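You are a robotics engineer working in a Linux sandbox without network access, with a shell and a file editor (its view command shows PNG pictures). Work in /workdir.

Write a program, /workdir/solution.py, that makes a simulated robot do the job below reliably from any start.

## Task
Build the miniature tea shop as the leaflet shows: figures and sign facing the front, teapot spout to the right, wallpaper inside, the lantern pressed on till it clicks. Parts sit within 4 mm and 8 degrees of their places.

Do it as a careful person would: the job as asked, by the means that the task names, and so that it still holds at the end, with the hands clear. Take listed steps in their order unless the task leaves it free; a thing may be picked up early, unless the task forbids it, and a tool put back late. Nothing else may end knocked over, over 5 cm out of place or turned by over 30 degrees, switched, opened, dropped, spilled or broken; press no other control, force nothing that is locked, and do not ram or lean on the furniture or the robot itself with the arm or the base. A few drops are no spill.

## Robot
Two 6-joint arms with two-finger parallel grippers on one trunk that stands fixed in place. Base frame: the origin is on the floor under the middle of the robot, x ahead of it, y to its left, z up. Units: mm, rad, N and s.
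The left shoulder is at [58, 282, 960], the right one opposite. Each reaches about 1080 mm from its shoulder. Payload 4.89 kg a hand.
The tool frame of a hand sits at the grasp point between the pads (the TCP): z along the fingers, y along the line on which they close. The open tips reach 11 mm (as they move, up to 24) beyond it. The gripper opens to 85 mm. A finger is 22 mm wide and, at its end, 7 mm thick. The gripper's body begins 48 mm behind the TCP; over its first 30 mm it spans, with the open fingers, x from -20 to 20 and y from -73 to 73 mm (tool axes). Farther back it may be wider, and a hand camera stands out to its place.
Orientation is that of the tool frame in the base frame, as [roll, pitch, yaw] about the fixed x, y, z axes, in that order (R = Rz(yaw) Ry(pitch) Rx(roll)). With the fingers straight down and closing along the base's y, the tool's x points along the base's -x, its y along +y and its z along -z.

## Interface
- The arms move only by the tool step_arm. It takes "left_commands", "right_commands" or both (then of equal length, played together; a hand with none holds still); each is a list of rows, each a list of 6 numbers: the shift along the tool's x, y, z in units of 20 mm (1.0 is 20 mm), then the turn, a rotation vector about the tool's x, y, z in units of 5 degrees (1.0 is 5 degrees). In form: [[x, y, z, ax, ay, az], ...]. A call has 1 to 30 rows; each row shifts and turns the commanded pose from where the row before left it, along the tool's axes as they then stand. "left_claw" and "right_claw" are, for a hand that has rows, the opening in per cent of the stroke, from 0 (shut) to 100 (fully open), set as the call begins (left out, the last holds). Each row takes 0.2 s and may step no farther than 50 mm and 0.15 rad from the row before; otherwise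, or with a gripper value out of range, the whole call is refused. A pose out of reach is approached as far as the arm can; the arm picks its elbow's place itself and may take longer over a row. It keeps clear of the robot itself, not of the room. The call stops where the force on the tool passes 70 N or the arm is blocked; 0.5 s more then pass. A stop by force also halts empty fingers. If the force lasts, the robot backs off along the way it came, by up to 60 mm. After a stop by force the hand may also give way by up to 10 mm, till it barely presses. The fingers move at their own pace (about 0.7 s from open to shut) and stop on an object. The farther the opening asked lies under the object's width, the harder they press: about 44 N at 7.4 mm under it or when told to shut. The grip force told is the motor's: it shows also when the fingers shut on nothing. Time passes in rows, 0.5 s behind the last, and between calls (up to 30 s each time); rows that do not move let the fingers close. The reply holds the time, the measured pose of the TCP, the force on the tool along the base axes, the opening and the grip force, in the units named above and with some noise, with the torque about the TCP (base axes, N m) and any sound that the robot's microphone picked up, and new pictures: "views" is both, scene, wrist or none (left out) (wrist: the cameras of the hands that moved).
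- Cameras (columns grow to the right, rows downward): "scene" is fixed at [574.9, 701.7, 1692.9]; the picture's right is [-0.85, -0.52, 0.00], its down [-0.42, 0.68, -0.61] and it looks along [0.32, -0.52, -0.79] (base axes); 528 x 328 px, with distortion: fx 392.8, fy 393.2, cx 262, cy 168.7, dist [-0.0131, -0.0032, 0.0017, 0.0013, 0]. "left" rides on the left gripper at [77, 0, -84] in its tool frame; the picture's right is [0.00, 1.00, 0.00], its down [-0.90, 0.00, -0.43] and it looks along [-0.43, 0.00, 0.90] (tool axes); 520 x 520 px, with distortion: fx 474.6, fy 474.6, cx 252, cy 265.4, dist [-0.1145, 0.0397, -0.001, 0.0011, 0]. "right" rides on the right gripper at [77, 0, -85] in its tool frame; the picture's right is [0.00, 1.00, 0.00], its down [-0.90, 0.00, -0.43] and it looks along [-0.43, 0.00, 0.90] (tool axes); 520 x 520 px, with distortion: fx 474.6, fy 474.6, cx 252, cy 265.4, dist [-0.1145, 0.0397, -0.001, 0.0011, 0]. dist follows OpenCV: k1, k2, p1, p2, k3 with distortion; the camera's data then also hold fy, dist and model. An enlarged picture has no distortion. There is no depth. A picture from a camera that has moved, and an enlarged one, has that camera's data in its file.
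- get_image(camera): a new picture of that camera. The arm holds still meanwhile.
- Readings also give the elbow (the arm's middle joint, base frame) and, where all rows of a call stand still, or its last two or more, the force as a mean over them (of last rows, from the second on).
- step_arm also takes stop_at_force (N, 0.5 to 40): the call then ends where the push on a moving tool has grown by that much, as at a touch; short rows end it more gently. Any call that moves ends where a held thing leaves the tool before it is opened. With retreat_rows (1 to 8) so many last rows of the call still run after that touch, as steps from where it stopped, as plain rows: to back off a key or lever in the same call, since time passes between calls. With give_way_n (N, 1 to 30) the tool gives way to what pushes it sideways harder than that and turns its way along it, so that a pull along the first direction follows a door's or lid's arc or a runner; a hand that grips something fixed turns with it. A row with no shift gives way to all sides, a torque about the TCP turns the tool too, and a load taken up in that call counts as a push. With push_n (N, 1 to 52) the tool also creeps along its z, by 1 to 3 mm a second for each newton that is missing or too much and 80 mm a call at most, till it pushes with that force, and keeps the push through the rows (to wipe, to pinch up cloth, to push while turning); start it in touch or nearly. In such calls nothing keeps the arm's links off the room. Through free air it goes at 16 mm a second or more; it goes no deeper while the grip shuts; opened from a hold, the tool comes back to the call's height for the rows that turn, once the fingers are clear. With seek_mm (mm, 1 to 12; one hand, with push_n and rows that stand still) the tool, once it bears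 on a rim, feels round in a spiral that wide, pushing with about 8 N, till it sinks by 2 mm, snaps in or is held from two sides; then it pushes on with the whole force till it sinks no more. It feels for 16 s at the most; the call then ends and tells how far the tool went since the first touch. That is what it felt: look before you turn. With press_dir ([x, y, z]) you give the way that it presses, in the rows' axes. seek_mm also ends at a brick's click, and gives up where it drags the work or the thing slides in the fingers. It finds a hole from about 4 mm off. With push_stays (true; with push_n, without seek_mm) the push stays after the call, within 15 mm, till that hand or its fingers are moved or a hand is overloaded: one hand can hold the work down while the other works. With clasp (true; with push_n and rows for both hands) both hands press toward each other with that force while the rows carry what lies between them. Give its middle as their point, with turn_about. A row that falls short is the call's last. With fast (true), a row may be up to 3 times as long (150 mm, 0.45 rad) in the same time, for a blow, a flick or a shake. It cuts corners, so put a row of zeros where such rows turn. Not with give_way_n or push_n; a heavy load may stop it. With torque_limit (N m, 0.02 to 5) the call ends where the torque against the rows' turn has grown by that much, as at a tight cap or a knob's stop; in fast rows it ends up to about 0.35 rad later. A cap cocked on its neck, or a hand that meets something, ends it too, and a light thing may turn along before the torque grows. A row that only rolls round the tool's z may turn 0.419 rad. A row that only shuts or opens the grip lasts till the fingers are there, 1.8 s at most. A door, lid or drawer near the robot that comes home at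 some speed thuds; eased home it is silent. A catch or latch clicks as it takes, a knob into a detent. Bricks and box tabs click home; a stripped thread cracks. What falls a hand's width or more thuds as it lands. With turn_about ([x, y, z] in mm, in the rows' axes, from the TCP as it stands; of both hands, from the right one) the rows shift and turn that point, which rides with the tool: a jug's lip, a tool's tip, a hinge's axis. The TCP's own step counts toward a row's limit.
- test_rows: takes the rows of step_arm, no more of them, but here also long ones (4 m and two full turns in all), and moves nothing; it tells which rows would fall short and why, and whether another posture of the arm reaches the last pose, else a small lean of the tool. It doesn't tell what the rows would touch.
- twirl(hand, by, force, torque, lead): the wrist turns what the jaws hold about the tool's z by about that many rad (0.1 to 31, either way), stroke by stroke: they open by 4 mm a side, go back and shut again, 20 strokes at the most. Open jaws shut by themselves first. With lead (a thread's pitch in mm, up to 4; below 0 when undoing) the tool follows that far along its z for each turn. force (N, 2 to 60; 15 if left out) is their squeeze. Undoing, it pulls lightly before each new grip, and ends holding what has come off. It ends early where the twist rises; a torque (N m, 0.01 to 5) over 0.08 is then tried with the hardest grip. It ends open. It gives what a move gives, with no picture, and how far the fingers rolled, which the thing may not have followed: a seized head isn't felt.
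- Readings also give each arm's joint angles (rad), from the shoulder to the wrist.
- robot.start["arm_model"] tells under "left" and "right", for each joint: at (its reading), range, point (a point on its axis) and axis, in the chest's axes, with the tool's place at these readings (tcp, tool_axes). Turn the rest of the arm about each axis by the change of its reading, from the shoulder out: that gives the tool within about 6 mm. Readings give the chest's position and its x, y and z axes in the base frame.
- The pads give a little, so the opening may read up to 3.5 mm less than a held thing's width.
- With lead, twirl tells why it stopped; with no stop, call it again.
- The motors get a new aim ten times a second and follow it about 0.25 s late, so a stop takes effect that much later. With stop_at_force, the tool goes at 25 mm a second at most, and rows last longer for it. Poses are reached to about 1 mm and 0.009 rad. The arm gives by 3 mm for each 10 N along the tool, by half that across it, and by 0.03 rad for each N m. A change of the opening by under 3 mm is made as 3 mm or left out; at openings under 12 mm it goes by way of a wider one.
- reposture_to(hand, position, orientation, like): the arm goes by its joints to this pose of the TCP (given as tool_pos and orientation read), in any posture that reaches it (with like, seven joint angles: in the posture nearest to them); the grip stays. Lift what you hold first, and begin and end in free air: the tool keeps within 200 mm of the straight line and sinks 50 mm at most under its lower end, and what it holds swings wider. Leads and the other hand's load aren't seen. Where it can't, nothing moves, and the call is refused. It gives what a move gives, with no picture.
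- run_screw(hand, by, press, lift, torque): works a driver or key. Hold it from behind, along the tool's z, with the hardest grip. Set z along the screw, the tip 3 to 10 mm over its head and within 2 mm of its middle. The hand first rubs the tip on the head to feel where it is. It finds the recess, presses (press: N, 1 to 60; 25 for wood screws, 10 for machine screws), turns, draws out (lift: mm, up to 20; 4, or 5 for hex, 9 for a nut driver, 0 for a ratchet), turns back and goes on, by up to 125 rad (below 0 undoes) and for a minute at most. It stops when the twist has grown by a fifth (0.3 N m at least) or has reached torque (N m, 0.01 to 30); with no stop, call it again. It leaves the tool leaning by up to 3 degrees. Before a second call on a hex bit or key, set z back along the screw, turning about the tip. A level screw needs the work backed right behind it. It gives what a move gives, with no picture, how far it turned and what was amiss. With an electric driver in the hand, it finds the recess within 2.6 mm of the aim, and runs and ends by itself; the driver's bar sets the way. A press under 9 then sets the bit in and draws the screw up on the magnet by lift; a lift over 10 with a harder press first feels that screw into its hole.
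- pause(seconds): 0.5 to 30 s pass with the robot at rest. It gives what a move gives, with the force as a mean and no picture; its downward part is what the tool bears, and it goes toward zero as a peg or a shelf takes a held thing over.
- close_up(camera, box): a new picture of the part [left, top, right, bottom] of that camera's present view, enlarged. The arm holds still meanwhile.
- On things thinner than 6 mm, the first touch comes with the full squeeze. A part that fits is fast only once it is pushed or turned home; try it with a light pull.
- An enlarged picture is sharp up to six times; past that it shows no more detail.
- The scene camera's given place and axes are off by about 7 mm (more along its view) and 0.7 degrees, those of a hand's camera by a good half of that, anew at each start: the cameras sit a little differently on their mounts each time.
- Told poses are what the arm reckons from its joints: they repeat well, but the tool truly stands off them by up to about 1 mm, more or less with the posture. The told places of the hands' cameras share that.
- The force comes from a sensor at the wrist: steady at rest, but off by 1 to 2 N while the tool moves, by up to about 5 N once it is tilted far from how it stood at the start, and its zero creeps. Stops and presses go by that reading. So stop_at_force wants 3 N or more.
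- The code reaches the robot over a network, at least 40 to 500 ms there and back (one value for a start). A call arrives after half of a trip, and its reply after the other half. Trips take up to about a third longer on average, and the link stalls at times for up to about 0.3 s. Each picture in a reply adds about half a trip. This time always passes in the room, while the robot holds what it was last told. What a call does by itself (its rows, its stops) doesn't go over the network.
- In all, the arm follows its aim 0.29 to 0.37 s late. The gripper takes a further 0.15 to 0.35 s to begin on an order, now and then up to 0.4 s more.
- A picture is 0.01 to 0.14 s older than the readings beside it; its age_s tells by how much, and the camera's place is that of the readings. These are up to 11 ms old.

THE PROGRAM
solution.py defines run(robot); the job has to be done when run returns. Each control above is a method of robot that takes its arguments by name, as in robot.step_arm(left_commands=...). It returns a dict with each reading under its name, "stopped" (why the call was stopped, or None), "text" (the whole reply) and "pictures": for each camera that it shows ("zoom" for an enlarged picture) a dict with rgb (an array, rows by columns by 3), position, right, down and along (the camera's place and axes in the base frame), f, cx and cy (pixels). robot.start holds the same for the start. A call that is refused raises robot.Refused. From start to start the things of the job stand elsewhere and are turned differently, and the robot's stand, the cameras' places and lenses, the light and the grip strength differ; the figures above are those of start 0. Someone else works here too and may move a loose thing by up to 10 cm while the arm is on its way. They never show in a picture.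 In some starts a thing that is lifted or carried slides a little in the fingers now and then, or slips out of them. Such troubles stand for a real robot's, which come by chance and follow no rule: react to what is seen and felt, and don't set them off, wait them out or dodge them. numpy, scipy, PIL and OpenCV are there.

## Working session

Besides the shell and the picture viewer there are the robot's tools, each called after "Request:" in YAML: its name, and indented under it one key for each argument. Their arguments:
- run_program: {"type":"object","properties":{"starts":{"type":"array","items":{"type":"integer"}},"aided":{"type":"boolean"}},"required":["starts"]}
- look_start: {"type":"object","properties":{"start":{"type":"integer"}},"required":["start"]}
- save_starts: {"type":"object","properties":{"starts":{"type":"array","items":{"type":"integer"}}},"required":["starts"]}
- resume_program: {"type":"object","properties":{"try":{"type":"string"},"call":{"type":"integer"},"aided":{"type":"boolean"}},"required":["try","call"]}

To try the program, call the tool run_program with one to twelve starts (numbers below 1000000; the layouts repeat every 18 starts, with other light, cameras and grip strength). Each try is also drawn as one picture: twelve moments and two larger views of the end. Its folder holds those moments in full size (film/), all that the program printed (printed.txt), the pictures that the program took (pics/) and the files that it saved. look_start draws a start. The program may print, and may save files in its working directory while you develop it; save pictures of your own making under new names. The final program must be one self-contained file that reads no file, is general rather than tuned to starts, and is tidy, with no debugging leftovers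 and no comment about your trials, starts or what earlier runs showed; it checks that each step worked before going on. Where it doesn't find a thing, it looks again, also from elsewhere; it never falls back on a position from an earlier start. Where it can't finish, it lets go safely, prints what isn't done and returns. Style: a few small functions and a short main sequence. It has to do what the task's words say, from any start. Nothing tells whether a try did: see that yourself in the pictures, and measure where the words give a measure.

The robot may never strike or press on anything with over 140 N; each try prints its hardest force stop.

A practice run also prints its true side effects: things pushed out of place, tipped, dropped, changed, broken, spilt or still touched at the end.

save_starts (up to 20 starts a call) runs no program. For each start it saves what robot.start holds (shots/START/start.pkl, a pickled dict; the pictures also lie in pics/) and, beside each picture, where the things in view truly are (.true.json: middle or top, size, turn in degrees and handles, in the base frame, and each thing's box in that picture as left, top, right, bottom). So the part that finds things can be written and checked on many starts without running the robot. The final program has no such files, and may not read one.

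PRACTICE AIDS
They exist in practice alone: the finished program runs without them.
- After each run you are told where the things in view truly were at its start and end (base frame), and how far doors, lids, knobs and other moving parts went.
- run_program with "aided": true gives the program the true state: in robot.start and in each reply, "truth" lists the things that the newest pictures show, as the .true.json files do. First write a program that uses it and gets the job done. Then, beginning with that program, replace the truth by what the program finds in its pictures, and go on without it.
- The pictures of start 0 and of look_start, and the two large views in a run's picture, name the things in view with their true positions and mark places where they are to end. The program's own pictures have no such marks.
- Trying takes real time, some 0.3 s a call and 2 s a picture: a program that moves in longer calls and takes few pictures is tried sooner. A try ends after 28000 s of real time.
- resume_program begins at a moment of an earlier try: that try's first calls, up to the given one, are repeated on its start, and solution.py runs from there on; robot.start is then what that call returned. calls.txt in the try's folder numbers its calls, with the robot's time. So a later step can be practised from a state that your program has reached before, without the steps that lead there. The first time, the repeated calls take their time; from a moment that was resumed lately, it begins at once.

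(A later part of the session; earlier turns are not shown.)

```bash
cd /workdir; cat src/00_head.py src/30_arm.py src/40_plan.py src/45_rescue.py
```

```text
"""Builds the miniature tea shop in the leaflet's order.

Every thing is a small model of coloured convex pieces, fitted to the edges in the hand cameras' pictures.
A planner picks the hand and the grip for each part from the arms' reach and the room around the fingers.
Units are mm and degrees; a place is a 4 x 4 matrix; a thing's front is its -y side.
"""
from contextlib import suppress
from dataclasses import dataclass, replace
from functools import lru_cache
from itertools import permutations, product

import cv2
import numpy as np
from scipy.ndimage import gaussian_filter1d
from scipy.optimize import least_squares
from scipy.spatial import ConvexHull
from scipy.spatial.transform import Rotation

TABLE = 740.0


class Trouble(Exception):
    """A step did not work."""


class Blocked(Trouble):
    """An arm stopped short without touching anything, as it does when the other arm is in its way."""


# ---------------------------------------------------------------- geometry

def place(x=0.0, y=0.0, z=0.0, yaw=0.0, pitch=0.0, roll=0.0):
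    (ca, cb, cc), (sa, sb, sc) = (f(np.radians([yaw, pitch, roll])) for f in (np.cos, np.sin))
    return np.array([[ca * cb, ca * sb * sc - sa * cc, ca * sb * cc + sa * sc, x],
                     [sa * cb, sa * sb * sc + ca * cc, sa * sb * cc - ca * sc, y],
                     [-sb, cb * sc, cb * cc, z], [0, 0, 0, 1]])


def twist(six):
    """The place given by a shift and a rotation vector."""
    matrix = np.eye(4)
    matrix[:3, :3] = Rotation.from_rotvec(six[3:], degrees=True).as_matrix()
    matrix[:3, 3] = six[:3]
    return matrix


def untwist(matrix):
    return np.r_[matrix[:3, 3], Rotation.from_matrix(matrix[:3, :3]).as_rotvec(degrees=True)]


def inv(matrix):
    return np.linalg.inv(matrix)


def apply(matrix, points):
    return np.asarray(points) @ matrix[:3, :3].T + matrix[:3, 3]


def raised(matrix, height):
    return place(z=height) @ matrix


def backed(tool, height):
    """A tool's place drawn back as steeply as it can go along its pads."""
    return place(*height * ((0, 0, 1) - tool[2, 1] * tool[:3, 1])) @ tool


def yaw_of(matrix):
    return np.degrees(np.arctan2(matrix[1, 0], matrix[0, 0]))


def upright(matrix, z):
    return place(*matrix[:2, 3], z, yaw_of(matrix))


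def lean_of(matrix):
    return np.degrees(np.arccos(np.clip(matrix[2, 2], -1, 1)))


def wrap(angle, period=360):
    return (angle + period / 2) % period - period / 2


# ---------------------------------------------------------------- arms

DOWN = place(pitch=180)
SHOULDER = np.array([60.0, 420.0, 960.0])  # where the left arm's first two axes meet
STROKE = 85.0
STILL = [0.0] * 6


def hand_pose(x, y, z, yaw, tilt, roll=0.0):
    """Fingers down and camera toward -x, then tilted about the closing line (tips toward +x), then turned."""
    return place(x, y, z, yaw, -tilt, roll) @ DOWN


def posture(side, poses):
    """For tool poses: the spare reach, the wrist's bend, the last joint's angle, the bearing, and the joints.

    These are the points where the arm's middle line bends, from the wrist back to the elbow.
    """
    mirror = np.array([1, side, 1])
    axes = poses[:, :3, :3] * mirror * mirror[:, None]
    wrist = poses[:, :3, 3] * mirror - SHOULDER - 242 * axes[:, :, 2]
    bearing = np.arctan2(wrist[:, 1], wrist[:, 0]) + np.arcsin(134 / np.hypot(wrist[:, 0], wrist[:, 1]).clip(134))
    ahead = np.c_[np.cos(bearing), np.sin(bearing), 0 * bearing]
    link = np.cross(axes[:, :, 2], np.cross((0, 0, 1), ahead))
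    bend = np.linalg.norm(link, axis=1)
    link /= bend[:, None]
    end = wrist - 100 * link
    roll = np.arctan2(-(link * axes[:, :, 1]).sum(1), -(link * axes[:, :, 0]).sum(1))
    forearm = (end * ahead).sum(1) + 1j * end[:, 2]  # its end, outward and upward in the arm's plane
    span = np.abs(forearm)
    elbow = 425 * forearm / span * np.exp(1j * np.arccos(((span ** 2 + 425 ** 2 - 392 ** 2) / 850 / span).clip(-1, 1)))
    joints = [wrist, end] + [np.c_[point.real[:, None] * ahead[:, :2], point.imag] for point in (forearm, elbow)]
    return 817 - span, bend, roll, bearing, (np.stack(joints, 1) + SHOULDER) * mirror


def underside(side, poses):
    """For tool poses: points on the lower side of the wrist and the forearm."""
    joints = posture(side, poses)[-1]
    line = np.vstack([np.linspace(joints[:, i], joints[:, i + 1], count) for i, count in enumerate((4, 5, 12))])
    shell = np.vstack([(0, 0, -60)] + [ring(radius, z, count=10) for radius, z in ((18, -57), (34, -48), (46, -32))])
    return (line.swapaxes(0, 1)[:, :, None] + shell).reshape(len(poses), -1, 3)


class Arm:
    def __init__(self, robot, name):
        self.robot, self.name, self.side = robot, name, 1 if name == 'left' else -1
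        self.eye, self.reply, self.base = Eye(), robot.start, SHOULDER[:2] * (1, self.side)
        self.aim, self.heard = self.tool, []
        self.swing = 640.0  # how far to its side the forearm may go, since the table may stand by a wall

    def reading(self, name):
        return np.array(self.reply[f'{self.name}_{name}'], float)

    @property
    def tool(self):
        roll, pitch, yaw = np.degrees(self.reading('orientation'))
        return place(*self.reading('tool_pos'), yaw, pitch, roll)

    @property
    def opening(self):
        return float(self.reading('opening'))

    def distance(self, pose):
        return np.linalg.norm((self.tool - pose)[:3, 3])

    def reaches(self, poses, spare, roll_limit):
        reach, bend, roll, _, joints = posture(self.side, poses)
        return ((reach > spare) & (reach < 600) & (bend > 0.35) & (np.abs(roll) < roll_limit)
                & (joints[:, 2, 1] * self.side < self.swing) & (joints[:, 2, 2] > TABLE + 115))

    def send(self, rows, opening=None, **options):
        """Plays the rows. Returns why they were stopped, or None."""
        if opening is not None:
            options[f'{self.name}_claw'] = float(np.clip(100 * opening / STROKE, 0, 100))
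        for first in range(0, len(rows), 30):
            try:
                self.reply = self.robot.step_arm(**{f'{self.name}_commands': rows[first:first + 30]}, **options)
            except self.robot.Refused as refusal:
                self.aim = self.tool
                raise Trouble(f'a move of the {self.name} hand was refused ({refusal})') from refusal
            self.heard += [line for line in self.reply['text'].splitlines() if 'heard' in line]
            if self.reply['stopped']:
                break
        return self.reply['stopped']

    def follow(self, poses, **options):
        poses = [self.aim] + list(poses)
        rows = [(untwist(inv(a) @ b) / (20, 20, 20, 5, 5, 5)).tolist() for a, b in zip(poses, poses[1:])]
        stopped = self.send(rows + [STILL], **options)
        astray = self.distance(poses[-1]) > 5 or np.linalg.norm(untwist(inv(self.tool) @ poses[-1])[3:]) > 1
        self.aim = self.tool if stopped or astray else poses[-1]
        return stopped

    def coordinates(self, pose):
        """The arguments of hand_pose, with the yaw counted as far round as the last joint has to turn."""
        roll, pitch, yaw = Rotation.from_matrix((pose @ DOWN)[:3, :3]).as_euler('xyz', degrees=True)
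        _, _, last, bearing, _ = posture(self.side, pose[None])
        about = self.side * np.degrees(last + bearing)[0]
        return np.r_[pose[:3, 3], about + wrap(yaw - about), -pitch, roll]

    def path(self, corners, step):
        """Poses along straight lines between poses, drawn in toward the shoulder where the reach ends."""
        corners, poses = [self.coordinates(corner) for corner in corners], []
        for a, b in zip(corners, corners[1:]):
            count = int(max(np.linalg.norm((b - a)[:3]) / step, np.linalg.norm((b - a)[3:]) / 7)) + 1
            poses += [hand_pose(*point) for point in np.linspace(a, b, count + 1)[1:]]
        poses = np.array(poses)
        for _ in range(3):
            inward = self.base - poses[:, :2, 3]
            lack = (3 - posture(self.side, poses)[0]).clip(0)
            poses[:, :2, 3] += inward * (lack / np.linalg.norm(inward, axis=1))[:, None]
        return poses

    def go(self, goal, step=30.0, **options):
        return self.follow(self.path([self.aim, goal], step), **options)

    def settle(self, goal, points=((0, 0, 0),), tolerance=0.6, tries=3):
        """Nudges the hand until the points, given in the tool's frame, are as near as that to where they belong."""
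        for _ in range(tries):
            if np.linalg.norm(apply(self.tool, points) - apply(goal, points), axis=1).max() < tolerance:
                break
            self.aim = goal @ twist(0.6 * untwist(inv(goal) @ self.tool))
            self.go(goal)

    def lift(self, height, **options):
        return self.go(backed(self.aim, height), **options)

    def press(self, force, **options):
        """Pushes straight down."""
        self.send([STILL] * 4, push_n=force, press_dir=(-self.aim[2, :3]).tolist(), **options)
        self.aim = self.tool

    def grip(self, opening):
        self.send([STILL] * 3, opening)

    def look(self):
        picture = self.robot.get_image(camera=self.name)['pictures'][self.name]
        return View(picture, self.eye, self.tool, self.opening)


# ---------------------------------------------------------------- planning

HOVER = 60.0  # how far over a grip or a seat the hand stops to look
ROOM = ((200, 1400), (-900, 1000))  # the part of the room that the height map covers
CAMERA, SIGHT = np.array([77, 0, -84.5]), np.array([-0.43, 0, 0.903])  # in the tool's frame
TILTS = (0, 12, -12, 20, -20, 28, -28, 35, -35, -38, 42, -42)


@dataclass
class Hold:
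    """A way to hold a thing: its width there, the pads' contact in it, and how far from the tips that lies."""
    width: float
    z: float
    depth: float
    yaws: tuple = tuple(range(0, 360, 5))
    spots: tuple = ((0, 0),)
    lowest: float = 2.5  # the least height of the pads
    cost: float = 0.0


ALONG, ACROSS = (0, 180), (90, 270)  # yaws at which the fingers close along a thing's y, and along its x


def near(yaws, spread):
    return tuple((yaw + turn) % 360 for turn in sorted(range(-spread, spread + 1, 10), key=abs) for yaw in yaws)


def head_holds(z):
    return [Hold(36, z, 8, near(ACROSS, 20)), Hold(36, z, 8, near(ACROSS, 50), cost=1)]


ROUGH = 6  # the cost of a hold that serves only to bring a thing nearer
HOLDS = {
    'urn': [Hold(30, 30, 12)], 'cat': head_holds(38), 'rabbit': head_holds(38), 'frog': head_holds(37),
    'dresser': [Hold(52, 58, 14, ACROSS), Hold(24, 58, 14, ALONG)],
    'counter': [Hold(32, 26, 8, ALONG, tuple((x, 0) for x in (0, -30, 30, -36, 36, -42, 42))),
                Hold(8, 36, 4, spots=((-38, 0), (38, 0)), lowest=32.5, cost=ROUGH)],
    'cake': [Hold(26, 10, 7)], 'stool': [Hold(26, 10, 7)], 'table': [Hold(44, 32, 8)],
    'teapot': [Hold(24, 10, 7, near(ALONG, 10)), Hold(24, 10, 7, near(ALONG, 40), cost=1)],
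    'plant pot': [Hold(32, 20, 8)], 'lamp post': [Hold(17, 65, 10)], 'bush': [Hold(34, 9, 6)],
    'lantern': [Hold(28, 11, 7)], 'sign': [Hold(5, 32, 14, ALONG)],
    'long wall': [Hold(8, 104, 19, ALONG, tuple((x, 0) for x in range(-40, 41, 20)))],
    'short wall': [Hold(8, 110, 19, ALONG), Hold(8, 120, 14, ALONG, cost=2.5)],
    'awning': [Hold(52, 6, 4.5, ALONG, lowest=2)],
    'floor': [Hold(8, 6, 4.5, ALONG, ((0, 6),), 2), Hold(40, 6, 4.5, ACROSS, ((0, 6),), 2, cost=0.3)]}


@dataclass
class Plan:
    """Who takes a thing how, and where it goes; grip is the tool's place in the thing's frame."""
    cost: float
    arm: Arm
    width: float
    grip: np.ndarray
    goal: np.ndarray
    endwise: bool = False

    def away(self, pose, distance):
        """A tool's place drawn away from the thing: upward, or if endwise along the fingers."""
        return pose @ place(z=-distance) if self.endwise else backed(pose, distance)


@lru_cache(None)
def grips(kind):
    """For each hold of a kind: its width, and the tool's places in the thing's frame with their costs."""
    result = []
    for hold in HOLDS[kind]:
        tip, poses, costs = tip_reach(hold.width), [], []
        for spot, yaw, tilt in product(hold.spots, hold.yaws, TILTS):
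            pose = hand_pose(*spot, hold.z, yaw, tilt) @ place(-np.clip(tilt / 5, -6, 6), 0, hold.depth - tip)
            poses.append(raised(pose, max(0, hold.lowest - apply(pose, [(-11, 0, tip), (11, 0, tip)])[:, 2].min())))
            costs.append(hold.cost + abs(spot[0]) / 60 + (tilt / 32) ** 2 + 0.3 * (tilt > 0))
        result.append((hold.width, np.array(poses), np.array(costs)))
    return result


def crust(xs, ys, zs, step):
    """Points on the faces of a box."""
    grid = np.array(list(product(*(np.linspace(*ends, int(abs(ends[1] - ends[0]) / step) + 2)
                                   for ends in (xs, ys, zs)))))
    return grid[np.isin(grid[:, 0], xs) | np.isin(grid[:, 2], zs[1:])]


@lru_cache(None)
def hand_points(opening):
    """Points on the fingers, the gripper, its camera and the wrist, in the tool's frame."""
    half, tip = opening / 2, tip_reach(opening)
    finger = np.vstack([crust((-11, 11), (half, half + 7), (tip - 37, tip), 6),
                        crust((-7, 7), (half + 10, half + 13), (tip - 37, tip - 6), 7),
                        crust((-14, 14), (half, half + 32), (tip - 52, tip - 41), 8),
                        crust((-14, 14), (half + 24, half + 44), (-78, tip - 56), 9)])
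    return np.vstack([finger, finger * (1, -1, 1), crust((-20, 20), (-40, 40), (-100, -48), 10),
                      crust((-54, -29), (-18, 18), (-122, -85), 10), crust((62, 100), (-24, 24), (-119, -83), 10),
                      *(ring(radius, z, count=20) for radius, z in ((40, -103), (42, -135), (48, -170), (75, -242)))])


def footprint(thing):
    return outline_of(apply(thing.at, corners_of(thing.kind))[:, :2])


def foot_of(kind):
    """The ends of a thing's foot, or its middle if it is round."""
    half = 0 if SYMMETRY[kind] == 0 else corners_of(kind)[:, 0].max()
    return np.array([(-half, 0, 0), (half, 0, 0)])


def footprint_shift(thing, goal):
    """How far a thing's corners are from where they would be at the goal."""
    return np.linalg.norm(apply(thing.at, corners_of(thing.kind)) - apply(goal, corners_of(thing.kind)), axis=1).max()


def stages(start, goal, count):
    """Level places from start to goal."""
    turn = wrap(yaw_of(goal) - yaw_of(start))
    return [place(*part * (goal - start)[:2, 3]) @ start @ place(yaw=part * turn) for part in np.linspace(0, 1, count)]


def swept(slab, goal, margin):
    return outline_of(*(footprint(Thing(slab.kind, at)) for at in stages(slab.at, goal, 4)), margin=margin)


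def outline_of(*polygons, margin=0.0):
    """The convex outline around the polygons."""
    points = np.vstack(polygons)[:, None] + ring(margin, 0, count=12 if margin else 1)[:, :2]
    return cv2.convexHull(points.reshape(-1, 2).astype(np.float32))[:, 0]


def overlap(a, b):
    return cv2.intersectConvexConvex(a, b)[0] > 0


def distance_to(polygon, point):
    """Negative inside."""
    return -cv2.pointPolygonTest(polygon, (float(point[0]), float(point[1])), True)


@lru_cache(None)
def cage(kind):
    """Points on the edges of the box round a kind of thing."""
    ends = np.array([corners_of(kind).min(0), corners_of(kind).max(0)])
    grid = np.array(list(product(*(np.linspace(a, b, int((b - a) / 8) + 2) for a, b in ends.T))))
    return grid[(grid[:, None] == ends).sum((1, 2)) >= 2]


class Terrain:
    """The height of what stands on the table, widened by several margins.

    If wary, it allows for a loose part anywhere, and for a leaflet that stands well forward.
    """
    MARGINS = (1, 2, 4, 14)

    def __init__(self, things, wary=False):
        self.corner = np.array(ROOM)[:, 0]
        heights = np.full(np.ptp(ROOM, axis=1)[::-1], TABLE, np.float32)
        heights += (2.5 * (np.arange(*ROOM[0]) - (1040 if wary else 1115))).clip(0, 280)  # the leaflet
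        bodies = [apply(thing.at, piece.points) for thing in things for piece in thing.pieces if not piece.normal]
        for points in sorted(bodies, key=lambda points: points[:, 2].max()):
            hull = cv2.convexHull(np.round((points[:, :2] - self.corner) * 16).astype(np.int32))
            cv2.fillConvexPoly(heights, hull, float(points[:, 2].max()), shift=4)
        heights = heights.clip(TABLE + 75 * wary)
        self.maps = [cv2.dilate(heights, cv2.getStructuringElement(cv2.MORPH_ELLIPSE, (2 * margin + 1,) * 2))
                     for margin in self.MARGINS]

    def heights(self, spots):
        x, y = (np.clip(spots[..., i] - low + 0.5, 0, high - low - 1).astype(int) for i, (low, high) in enumerate(ROOM))
        return np.array([heights[y, x] for heights in self.maps])

    def depths(self, poses, points, arm=None):
        """For each margin and pose: how deep the points, or the arm that bears them, dip into the terrain."""
        spots = points @ poses[:, :3, :3].transpose(0, 2, 1) + poses[:, None, :3, 3]
        depths = (self.heights(spots) - spots[..., 2]).max(2)
        if arm:
            spots = underside(arm.side, poses)
            depths = np.maximum(depths, (self.heights(spots)[-1] - spots[..., 2]).max(1))
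        return depths

    def costs(self, arm, poses, openings, rise=HOVER):
        """The cost of each tool pose: infinite where the arm does not reach or the hand has no room."""
        costs = np.full(len(poses), np.inf)
        able = arm.reaches(poses, 3, 3.01) & arm.reaches(raised(poses, rise), 3, 3.01)
        if able.any():
            tight = self.depths(poses[able], np.vstack([hand_points(opening) for opening in openings]), arm) > -1
            spare, _, roll, _, _ = posture(arm.side, raised(poses[able], rise))
            strain = (30 - spare).clip(0) / 40 + (8 - spare).clip(0) + 15 * (np.abs(roll) - 2.9).clip(0)
            costs[able] = np.where(tight[0], np.inf, 1.5 * tight[1] + 0.7 * tight[2] + strain)
        return costs


def best_plan(arms, thing, goal, before, after, rise=HOVER):
    """The cheapest way to take a thing from its place to the goal in one grip, or None."""
    plans, symmetry = [], SYMMETRY[thing.kind]
    for arm, (width, poses, costs) in product(arms, grips(thing.kind)):
        taking = costs + before.costs(arm, thing.at @ poses, (width + 12,))
        if np.isinf(taking).all():
            continue
        goals = [goal, goal @ place(yaw=180)] if symmetry == 180 else [goal]
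        for end in goals:
            putting = after.costs(arm, end @ poses, (width, width + 8), rise)
            partners = np.arange(len(poses))
            if symmetry == 0:
                alike = np.abs(poses[:, None, 2] - poses[None, :, 2]).max(2) < 1e-6
                partners = np.where(alike, putting, np.inf).argmin(1)
                putting = np.where(alike, putting, np.inf).min(1)
            best = np.argmin(taking + putting)
            plans.append(Plan((taking + putting)[best], arm, width, poses[best],
                              end @ poses[partners[best]] @ inv(poses[best])))
    return min((plan for plan in plans if plan.cost < np.inf), key=lambda plan: plan.cost, default=None)


def reach_cost(arm, kind, *places):
    """The cost of the best grip that serves at and over all these places of a thing, by the arm's reach alone."""
    best = np.inf
    for _, poses, costs in grips(kind):
        able = [arm.reaches(raised(at @ poses, rise), 18, 2.8) for at in places for rise in (0, HOVER)]
        best = min(best, costs[np.all(able, 0)].min(initial=np.inf))
    return best


def viewing_distance(kind):
    return 150 + 2 * np.linalg.norm(np.ptp(corners_of(kind), axis=0)) ** 0.85


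def viewpoint(arm, target, distance, yaws, tilts, terrain):
    """The first pose with these tilts and yaws from which the arm's camera looks at the target, or None."""
    aim = place(*-(CAMERA + distance * SIGHT))
    poses = np.array([hand_pose(*target, yaw, tilt) @ aim for tilt in tilts for yaw in yaws])
    able = arm.reaches(poses, 15, 2.92) & (terrain.depths(poses, hand_points(60), arm)[-1] < -15)
    return poses[able.argmax()] if able.any() else None


# ---------------------------------------------------------------- picking up what has fallen

BOXES = {'dresser': (52, 24, 73), 'counter': (110, 30, 31), 'long wall': (260, 8, 126), 'short wall': (68, 8, 126),
         'sign': (90, 5, 44), 'awning': (276, 52, 10)}
SLOTS = {'long wall': [(0, 60)], 'short wall': [(x, 60) for x in (-60, 0, 60)], 'sign': [(-70, 0), (70, 0), (0, 60)]}
SECOND_HOLDS = {'table': [(28, 5)], 'lamp post': [(11, 45)], 'rabbit': [(30, 9)], 'cat': [(30, 9)], 'frog': [(30, 9)]}
LYING = (place(pitch=90), place(pitch=-90), place(roll=90), place(roll=-90))


@lru_cache(None)
def free_grips(kind):
    """Like grips, but from all round the thing."""
    pairs = [(width, [(0, 0, z)], [place(yaw=yaw) for yaw in range(0, 180, 10)], list(product((0, -7, 7), (7, 3.5))))
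             for width, z in [(HOLDS[kind][0].width, HOLDS[kind][0].z)] + SECOND_HOLDS.get(kind, [])]
    if kind in BOXES:
        pairs, size = [], np.array(BOXES[kind])
        for axis, frame in enumerate((place(yaw=90), place(), place(roll=90))):
            offsets = (size / 2 - 14).clip(0) * (np.arange(3) != axis)
            spots = sorted(set(product(*np.outer(offsets, (-1, 0, 1)) + [[0], [0], [size[2] / 2]])))
            if size[axis] < 75:
                pairs.append((size[axis], spots, [frame], [(0, z) for z in (14, 9, *np.arange(6, -11, -0.8))]))
    result = []
    for width, spots, frames, tips in pairs:
        turns = np.array([frame @ hand_pose(0, 0, 0, yaw, tilt) for frame in frames for yaw in ALONG
                          for tilt in range(0, 360, 15)])
        poses = [place(*spot) @ turns @ place(x, 0, z - tip_reach(width)) for spot in spots for x, z in tips]
        costs = [np.linalg.norm(spot - middle_of(kind)) / 100 + abs(x) / 10 for spot in spots for x, _ in tips]
        result.append((width, np.vstack(poses), np.repeat(costs, len(turns))))
    return result


def contact_costs(kind, poses, width):
    """The less of a thing the pads touch the higher; infinite where it would meet another part of the hand."""
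    points, _, _, area = skin(kind, 6000)
    x, y, z = ((points - poses[:, None, :3, 3]) @ poses[:, :3, :3]).transpose(2, 0, 1)
    behind = tip_reach(width) - z
    inside = (np.abs(x) < 11) & (behind > 0)
    touched = area * np.minimum(*((inside & (side * y > width / 2 - 1.5)).sum(1) for side in (-1, 1)))
    clash = (behind > np.where(np.abs(x) < 24, 45, 90)) & (np.abs(x) < 105) | inside & (np.abs(y) > width / 2 + 1.5)
    return np.where(clash.any(1) | (touched < 12), np.inf, 80 / touched.clip(1))


def slant_costs(poses):
    """The hand should point down, with its camera on the upper side and its pads upright."""
    camera, roll, down = poses[:, 2, 0], poses[:, 2, 1], -poses[:, 2, 2]
    costs = np.where(camera > 0, 2, 4) * camera ** 2 + 4 * roll ** 2
    return np.where(down > 0.1, costs + 20 * (0.45 - down).clip(0), np.inf)


def endwise_costs(terrain, arm, poses, openings):
    return np.max([terrain.costs(arm, poses @ place(z=-back), openings, HOVER - back)
                   for back in (0, HOVER / 2, HOVER)], 0)


def pickups(arms, thing, terrain):
    """For each arm and width: the grips that it has room for on a fallen thing, and their costs."""
    result = []
    for arm, (width, poses, costs) in product(arms, free_grips(thing.kind)):
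        costs = costs + slant_costs(thing.at @ poses)
        able = costs < np.inf
        costs[able] += endwise_costs(terrain, arm, thing.at @ poses[able], (width, width + 12))
        able = costs < np.inf
        result.append((arm, width, poses[able], costs[able] + contact_costs(thing.kind, poses[able], width)))
    return result


def turning_plan(options, goals, terrain):
    """The cheapest way to put a thing at one of the goals, which have the same side up, by the pickups; or None."""
    plans = []
    for arm, width, poses, costs in options if len(goals) else []:
        costs = costs + slant_costs(goals[0] @ poses) + 199 * np.abs((goals[0] @ poses)[:, 2, 1])
        chosen = [i for i in np.argsort(costs)[:40] if costs[i] < 20]
        for rank, goal in enumerate(goals if chosen else []):
            total = costs[chosen] + endwise_costs(terrain, arm, goal @ poses[chosen], (width, width + 8))
            plans.append(Plan(total.min() + rank / len(goals), arm, width, poses[chosen][total.argmin()], goal, True))
    return min((plan for plan in plans if plan.cost < np.inf), key=lambda plan: plan.cost, default=None)


def shoving_plan(arms, thing, others):
    """The arm, its place to begin at and the shift that push a fallen thing to where it is easiest to pick up."""
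    before, terrain, best = Terrain(others + [thing]), Terrain(others), (np.inf, None)
    turns = np.array([hand_pose(0, 0, 0, yaw, tilt) @ place(z=-tip_reach(0))
                      for yaw in range(0, 360, 15) for tilt in TILTS])
    turns[:, 2, 3] += 2 + 11 * np.abs(turns[:, 2, 0])
    x, y, _ = thing.at[:3, np.abs(thing.at[2, :3]).argmin()]
    level = place(*thing.middle[:2], 0, np.degrees(np.arctan2(y, x)))
    for bearing, distance in product(range(0, 360, 30), (25, 60, 110, 170)):
        frame = level @ place(yaw=bearing)
        shifts = np.array([frame @ place(x) @ inv(frame) for x in np.linspace(0, distance, 8)])
        depths = terrain.depths(shifts @ thing.at, cage(thing.kind))[0]
        if depths.max() > max(depths[0], 0) + 2 or (shifts[-1] @ frame)[0, 3] < AREA[0][0] + 120:
            continue
        x, y, z = apply(inv(frame) @ thing.at, skin(thing.kind, 6000)[0]).T
        rear = x[np.abs(y) < 8].min()
        height = max(TABLE, z[(np.abs(y) < 8) & (x < rear + 4)].min())
        starts = frame @ place(rear - 22, 0, height) @ turns
        options = pickups(arms, Thing(thing.kind, shifts[-1] @ thing.at), terrain)
        ease = min(costs.min(initial=np.inf) for *_, costs in options) + distance / 100
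        for arm in arms if ease < best[0] else []:
            costs = np.max([before.costs(arm, starts, (0,))] + [terrain.costs(arm, s @ starts, (0,)) for s in shifts], 0)
            costs += ease + slant_costs(starts)
            if costs.min() < best[0]:
                best = (costs.min(), (arm, starts[costs.argmin()], shifts[-1]))
    if not best[1]:
        raise Trouble(f'there is no way to get at the {thing.kind}')
    return best[1]


def resting(kind, attitude):
    """A thing in that attitude, set on the origin."""
    corners = apply(attitude, corners_of(kind))
    return place(*-(corners.min(0) + corners.max(0))[:2] / 2, -corners[:, 2].min()) @ attitude
```

```bash
cd /workdir; sed -n 1,380p src/50_shop.py
```

```text
# ---------------------------------------------------------------- the job

@dataclass(eq=False)
class Step:
    """A part and its seat on the floor or the awning.

    engage is how far it slides on; rise, how high it comes in; berth, how far in front of the seat it comes down.
    """
    kind: str
    seat: np.ndarray
    engage: float = 9.0
    rise: float = HOVER
    berth: float = 0.0
    on: str = 'floor'


FURNISHINGS = [
    Step('urn', place(80, 54)), Step('cat', place(0, 52)), Step('dresser', place(-78, 55)),
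    Step('counter', place(0, 6)), Step('cake', place(38, 6, 31)), Step('teapot', place(-38, 6, 31)),
    Step('stool', place(-108, -60)), Step('table', place(-62, -60)), Step('stool', place(-16, -60)),
    Step('frog', place(-108, -60, 18)), Step('rabbit', place(-16, -60, 18)),
    Step('plant pot', place(52, -64)), Step('lamp post', place(112, -64)),
    Step('bush', place(52, -64, 31)), Step('lantern', place(112, -64, 67))]
WALLS = [Step('long wall', place(0, 82, -14), 14, 100), Step('short wall', place(-126, 42, -14, 90), 14, 100, 20),
         Step('short wall', place(126, 42, -14, -90), 14, 100, 20)]
AWNING, SIGN = Step('awning', place(0, 42, 112), 10, 40), Step('sign', place(0, 0, -2), 12, 40, on='awning')
STEPS = FURNISHINGS + WALLS + [AWNING, SIGN]
SURVEY = {'right': ((860, -390, 540, 155, -25), (860, -130, 540, 175, -25), (950, -200, 480, 10, 12)),
          'left': ((860, 450, 540, -150, -25), (860, 170, 540, -170, -25), (960, 380, 520, 0, 20))}
TRIES = 8
DROPS = (0, 5, 10, 15)  # how far a thing may have slid down between the pads
ROLLING = ('cat', 'frog', 'rabbit', 'teapot')  # what has a front and may roll between the pads


@dataclass
class Load:
    """A thing in a hand: its place in the tool's frame, and where a free fit to the hand's picture puts it."""
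    thing: Thing
    held: np.ndarray
    seen: np.ndarray


class Workshop:
    def __init__(self, robot):
        self.right, self.left = self.arms = Arm(robot, 'right'), Arm(robot, 'left')
        self.floor, self.rack = Thing('floor'), Thing('rack')
        self.things = ([self.floor, self.rack] + [Thing(step.kind) for step in FURNISHINGS + [AWNING]]
                       + [Thing(kind, place(x, y, -RACK_SLOT), self.rack) for kind, x, y in RACKED])
        self.fitted, self.table = {}, None

    def others(self, *but):
        return [thing for thing in self.things if thing.known and thing not in but]

    def loose(self, *kinds):
        """The parts that are not yet in the shop, of these kinds or of all."""
        parts = [thing for thing in self.things[2:] if thing not in self.fitted.values()]
        return [thing for thing in parts if thing.kind in kinds or not kinds]

    def support(self, step):
        return next(thing for thing in self.things if thing.kind == step.on)

    # ---- moving about

    def travel(self, arm, goal, load=None, opening=None):
        """Goes up, across everything on the table, and down."""
        points, carried = hand_points(round(arm.opening if opening is None else opening)), load and load.thing
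        if load:
            points = np.vstack([points, apply(load.held, cage(carried.kind))])
        level = max(arm.aim[2, 3], goal[2, 3])
        ends = [raised(pose, level - pose[2, 3]) for pose in (arm.aim, goal)]
        dip = Terrain(self.others(carried), wary=True).depths(arm.path(ends, 8), points, arm)[-1].max()
        up, over = (raised(pose, max(0, dip + (25 if load else 15))) for pose in ends)
        end = over if load else goal
        stopped = arm.follow(arm.path([arm.aim, up, up, over, over, end], 35), opening=opening)
        if not stopped and arm.distance(end) < 100 and arm.distance(goal) > 5:
            stopped = arm.go(goal, step=10, stop_at_force=7)
        if stopped:
            raise Trouble(f'the {arm.name} hand was stopped on its way ({stopped})')
        if arm.distance(goal) > 10:
            raise Blocked(f'the {arm.name} hand did not get through')

    def park(self, arm):
        pose = hand_pose(480, 540 * arm.side, 1080, 0, 0)
        if arm.distance(pose) > 20:
            self.travel(arm, pose)

    def partner(self, arm):
        return self.left if arm is self.right else self.right

    def nearest_arm(self, point):
        return min(self.arms, key=lambda arm: np.linalg.norm(arm.base - point[:2]))

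    # ---- looking

    def sights(self, views, thing):
        return sights_of(views, self.others(thing))

    def views_of(self, arm, target, distance, yaws, count, tilt=0, aside=False):
        """Up to count pictures of a point, with the hand near the first of the yaws that the arm can manage.

        With aside the other hand stays over the point, and this one has to keep its tilt.
        """
        if not aside:
            self.park(self.partner(arm))
        terrain = Terrain(self.others())
        tilts = sorted(TILTS + (50, 58), key=lambda other: abs(other - tilt))[:3 if aside else None]
        poses = [viewpoint(arm, target, distance, near([yaw * arm.side], 20), tilts, terrain) for yaw in yaws]
        views = []
        for pose in sorted([pose for pose in poses if pose is not None][:count], key=lambda p: arm.coordinates(p)[3]):
            with suppress(Blocked):
                self.travel(arm, pose, opening=STROKE)
                views.append(arm.look())
        if aside:
            self.park(arm)
        return views

    def overview(self, arm):
        self.park(self.partner(arm))
        views = []
        for x, y, distance, yaw, tilt in SURVEY[arm.name]:
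            self.travel(arm, hand_pose(x, y, TABLE, yaw, tilt) @ place(*-(CAMERA + distance * SIGHT)), opening=STROKE)
            views.append(arm.look())
        learn_cast(arm.eye, views[:2])
        return views

    def seek(self, things, views):
        """Finds those of the things whose places are not known, from closer by if the views do not show them."""
        for spot in [None] * 2 + [(x, y, TABLE) for y in (-380, -130, 120, 400) for x in (730, 950)]:
            missing = [thing for thing in things if not thing.known and not thing.base]
            if spot and missing:
                views = self.views_of(self.nearest_arm(spot), spot, 380, (0, -150, -60, 60), 2)
            full = Thing('full rack')
            if self.rack in missing and len(self.loose(*SUNK)) == len(RACKED):
                missing[missing.index(self.rack)] = full
            detect(views, missing, self.others())
            self.rack.local = full.local if full.known else self.rack.local
        missing = [thing.kind for thing in things if not thing.known]
        if missing:
            raise Trouble(f'not found: {", ".join(missing)}')

    def survey(self):
        """Finds the floor, checks both cameras on it, and then finds all else."""
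        views = self.overview(self.right) + self.overview(self.left)
        self.floor.local = spot_floor(views)
        self.seek([self.floor], views)
        for arm in (self.left, self.right):
            far = self.views_of(arm, self.floor.at[:3, 3], 330, (20, -70, -165, 90, -115), 3)
            self.floor.at = learn_mount(arm.eye, far, self.floor.at, (-15, -5, 5, 15))
            close = self.views_of(arm, self.floor.at[:3, 3], 190, (0, -90, -170, 80, -45, -130), 4)
            self.floor.at = learn_mount(arm.eye, far + close, self.floor.at)
            views += far
        self.seek(self.things, views)
        for thing in self.loose(*SUNK):
            thing.at = fit_any_way_round(self.sights(views, thing), thing, thing.at).at
        self.table = outline_of(*map(footprint, self.things))
        for arm in self.arms:
            arm.swing = max(arm.swing, (self.table[:, 1] * arm.side).max() + 225)

    def take_stock(self):
        """Looks the table over and finds whatever is no longer where it was."""
        views = self.overview(self.right) + self.overview(self.left)
        if self.floor.known:  # its chequer fits in more than one place
            places = [self.floor.at] + candidates(sights_of(views, []), 'floor', 3)
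            found = fit_any_way_round(self.sights(views, self.floor), self.floor, *places)
            self.floor.local = found.at if found.merit > PLAUSIBLE else None
        for thing in [self.rack] + self.loose():
            if thing.fallen:
                thing.lose(thing.at)
            elif thing.known and thing.base is self.rack:
                self.find_lean(thing, views)
            elif thing.known and not thing.base and not self.refit(thing, views):
                thing.lose()
        self.seek([self.floor, self.rack], views)
        dropped = [thing for thing in self.loose() if thing.clue is not None]
        for thing in dropped:
            self.hunt(thing)
        detect(views, [thing for thing in self.loose() if not thing.known and thing not in dropped], self.others())
        for thing in self.loose():
            if not thing.known:
                guesses = candidates(self.sights(views, thing), thing.kind, 2)
                thing.lose(fit_fallen(views, thing.kind, self.others(), self.area, *guesses).at)
                self.hunt(thing)
        self.seek(self.things, views)

    def find_lean(self, thing, views):
        """A knock or a jolt may leave a thing leaning in its slot of the rack."""
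        leans = [thing.at] + [upright(thing.at, thing.at[2, 3]) @ place(roll=roll) for roll in (-6, 0, 6)]
        thing.at = best_of(fit_upright(self.sights(views, thing), thing, at, 0.1) for at in leans).at

    def check_shop(self):
        """Makes sure that the fitted parts still sit; one that does so vouches for those under it."""
        middle, sound, knocked = apply(self.floor.at, (0, 0, 40)), [], []
        views = self.views_of(self.nearest_arm(middle), middle, 380, (0, -120, 120, -180, -60, 60), 4)
        views = self.anchored(views, self.floor, self.floor.at, self.others(self.floor))
        if len(views) < 2:
            raise Trouble('the shop does not show well enough to check it')
        for step, thing in sorted(self.fitted.items(), key=lambda entry: -entry[1].at[2, 3]):
            found = fit_upright(self.sights(views, thing), thing, thing.at, 3)
            if found.merit > 0.1 and sits(thing.kind, found.at, thing.at, 4, 8):
                sound.append(thing)
            elif not any(distance_to(footprint(a), b.middle) < 0 for other in sound
                         for a, b in permutations([other, thing])):
                knocked.append(self.fitted.pop(step))
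        for thing in knocked:
            thing.lose(thing.at)
        if knocked:
            raise Trouble(f'out of place: {", ".join(thing.kind for thing in knocked)}')

    def review(self):
        """Finds everything anew, stands up what has fallen, and checks what has been built."""
        self.take_stock()
        self.stand_up()
        if self.fitted:
            self.check_shop()

    @property
    def area(self):
        return np.c_[self.table.min(0) - 40, self.table.max(0) + 40]

    def homes(self, kind):
        """The places in the shop and in the rack that are made for a kind of thing."""
        seats = [(self.support(step), step.seat) for step in STEPS if step.kind == kind]
        seats += [(self.rack, place(x, y, -RACK_SLOT)) for racked, x, y in RACKED if racked == kind]
        return [base.at @ seat for base, seat in seats if base.known]

    def hunt(self, thing):
        """Looks round its clue for a thing that may have fallen over, first widely and then from close by."""
        at, views = thing.clue, []
        thing.lose()
        for distance, scope, top, least in ((360, 160, 70, PLAUSIBLE), (viewing_distance(thing.kind), 60, 170, TRACED)):
            spot = apply(at, middle_of(thing.kind)).clip(*np.vstack([self.area, (TABLE, TABLE + top)]).T)
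            views += self.views_of(self.nearest_arm(spot), spot, distance, (0, -120, 120, -180, -60, 60), 4)
            area = np.add.outer(spot[:2], (-scope, scope)).clip(self.area[:, :1], self.area[:, 1:])
            found = views and fit_fallen(views, thing.kind, self.others(), area, at, *self.homes(thing.kind))
            if not found or found.merit < least:
                return
            at = found.at
        thing.at = at
        self.lodge(thing)

    def lodge(self, thing):
        """Notes whether a thing that was found stands on the table, in the rack or at the level of its seat."""
        at, thin = thing.at, thing.kind in SUNK
        levels = [(self.support(step), step.seat[2, 3], 3 if thin else 8) for step in STEPS if step.kind == thing.kind]
        for base, level, lean in levels + [(self.rack, -RACK_SLOT, 25)] * thin + [(None, TABLE, 8)]:
            if base and not (base.known and distance_to(footprint(base), at[:2, 3]) < 0):
                continue
            local = inv(base.at) @ at if base else at
            if lean_of(local) < lean and abs(local[2, 3] - level) < 3:
                askew = base is self.rack and lean_of(local) > 2
                thing.local, thing.base = local if askew else upright(local, level), base

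    def refit(self, thing, views):
        """Corrects a thing's place by the views. Tells whether it is there."""
        found = fit_upright(self.sights(views, thing), thing, thing.at, 4)
        if found.merit > PLAUSIBLE:
            thing.at = found.at
        return found.merit > PLAUSIBLE

    def study(self, thing):
        """Looks at a thing from several sides to tell just where it is and which way it faces."""
        middle, distance = apply(thing.at, corners_of(thing.kind).mean(0)), viewing_distance(thing.kind)
        tilt = 20 if thing.kind == 'dresser' else 0  # its shelves do not show from above
        views = self.views_of(self.nearest_arm(middle), middle, distance, (0, -120, 120, -180, -60, 60), 3, tilt)
        if thing.base and views:
            self.refit(thing.base, views)
            views = self.anchored(views, thing.base, thing.base.at, self.others(thing.base))
        sights = self.sights(views, thing)
        found = views and fit_any_way_round(sights, thing, thing.at)
        if not found or found.merit < PLAUSIBLE:
            thing.lose(thing.at if thing.base else None)
            raise Trouble(f'the {thing.kind} is not where it should be')
        thing.at = fit(sights, thing.pieces, found.at, (2, 2, 3, 0.7, 2, 2))[0] if thing.base else found.at
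        for part in self.loose():
            if part.base is thing is self.rack:
                self.find_lean(part, views)
                self.refit(part, views)

    def orient(self, thing):
        """Makes sure which way a part faces, where that matters."""
        if SYMMETRY[thing.kind] and thing.base is not self.rack:
            self.study(thing)

    def locate(self, view, support, others):
        """The place at which the floor, the rack or the awning shows in a view, or None."""
        at, share, _ = fit(sights_of([view], others), support.pieces, support.at, (3, 3, 1, 0.15, 0.15, 1))
        return at if share > 0.45 else None

    def anchored(self, views, support, at, others):
        """Those views that show the support, with their cameras shifted so that it shows at the given place."""
        result = []
        for view in views:
            shown = self.locate(view, support, others)
            if shown is not None:
                view.told = at @ inv(shown) @ view.told
                result.append(view)
        return result

    # ---- taking and putting

    def seize(self, thing, plan):
        """Closes the fingers on a thing where it stands."""
        arm, planned = plan.arm, thing.at
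        self.park(self.partner(arm))
        self.travel(arm, plan.away(planned @ plan.grip, HOVER), opening=plan.width + 12)
        there = self.refit(thing, [arm.look()]) or thing.fallen  # which may lie hidden from here
        if not there or np.linalg.norm((thing.at - planned)[:2, 3]) > 6:
            if thing.base:
                thing.lose(thing.at)
            raise Trouble(f'the {thing.kind} is not where it was')
        pose = thing.at @ plan.grip
        arm.go(plan.away(pose, 35))
        if arm.go(pose, step=5, stop_at_force=6):
            thing.lose(thing.at)
            raise Trouble(f'something is in the way to the {thing.kind}')
        arm.settle(pose)
        arm.grip(0)
        if not holds(plan):
            thing.lose(thing.at)
            self.let_go(plan)
            raise Trouble(f'the fingers did not close on the {thing.kind}')

    def in_hand(self, views, tool, thing, held, drops=DROPS):
        """Fits a thing that may have slid between the pads. Returns its place in the tool's frame."""
        sights = sights_of(views, self.others(thing), behind=True)
        pieces, pivot = posed(thing.kind, tool @ held), upright(tool, tool[2, 3])
        freedom, fits = (3, 0.4, 3, 0.15, 3, 4 if thing.kind in ROLLING else 0.25), []
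        for drop, way in product(drops, {(0, 0, -1), tuple(tool[:3, 2].round(1))}):
            at, share, _ = fit(sights, pieces, place(*np.multiply(drop, way)) @ tool @ held, freedom, pivot)
            fits.append((share * colour_share(sights, pieces, at) - 0.08 * (drop > 0), at))
        return inv(tool) @ max(fits, key=lambda entry: entry[0])[1]

    def take(self, thing, plan):
        """Lifts a seized thing, and notes how it sits in the fingers."""
        arm, view = plan.arm, plan.arm.look()
        squared = twist(untwist(inv(arm.tool) @ thing.at @ plan.grip) * (1, 0, 1, 0, 1, 0)) @ inv(plan.grip)
        sights = sights_of([view], self.others(thing), behind=True)
        freedom = np.array([1.5, 1.5, 0, 0, 0, 4 * (SYMMETRY[thing.kind] > 0)]) * (not thing.fallen)
        held = inv(arm.tool) @ fit(sights, thing.pieces, arm.tool @ squared, freedom)[0]
        load = Load(thing, held, self.in_hand([view], arm.tool, thing, held, (0,)))
        if arm.lift(16, step=4) or arm.lift(HOVER - 16, step=15) or not holds(plan):
            raise Trouble(f'the {thing.kind} slipped out of the fingers')
        return load

    def inspect(self, arm, load, support, from_aside):
        """Checks on the load, which may have slid, and on what it is to stand on. Returns the latter's place."""
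        view, thing = arm.look(), load.thing
        carried = Thing(thing.kind, arm.tool @ load.held)
        around = self.others(support, thing) + [carried]
        at = self.locate(view, support, around)
        if at is None and support is self.rack:  # the load may hide its few edges
            at = support.at
        if at is None:
            raise Trouble(f'the {support.kind} is not where it was')
        support.at = upright(at, support.at[2, 3])
        if thing.kind not in SUNK or arm.opening > 12:  # else the hand's own camera sees it only edge-on
            seen = self.in_hand([view], arm.tool, thing, load.seen)
            if not sits(thing.kind, seen, load.seen, 1.8, 3):
                load.held, load.seen = seen @ inv(load.seen) @ load.held, seen
        if from_aside or thing.kind in SUNK:
            other, middle = self.partner(arm), apply(carried.at, corners_of(thing.kind).mean(0) / 2)
            yaws = sorted((-45, -10, -80), key=lambda yaw: -abs(wrap(yaw * other.side - yaw_of(arm.tool), 180)))
            views = self.anchored(self.views_of(other, middle, 400, yaws, 2, 35, aside=True), support, at, around)
            load.held = self.in_hand(views, arm.tool, thing, load.held) if views else load.held
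        return at

    def lower(self, arm, load, goal, engage):
        """Slides the load onto its seat, feeling for it if need be. Tells whether it got there."""
        pose = goal @ inv(load.held)
        if not arm.go(raised(pose, engage + 3), step=10, stop_at_force=7):
            arm.settle(raised(pose, engage + 3), apply(load.held, foot_of(load.thing.kind)))
            arm.go(raised(pose, -12), step=1.5, stop_at_force=6)
        if engage and arm.tool[2, 3] - pose[2, 3] > 3:
            arm.press(10, seek_mm=4)
        return arm.tool[2, 3] - pose[2, 3] < (4.5 if engage else 20)

    def let_go(self, plan):
        arm = plan.arm
        arm.grip(plan.width + 8)
        arm.go(plan.away(arm.aim, 20), step=7)
```

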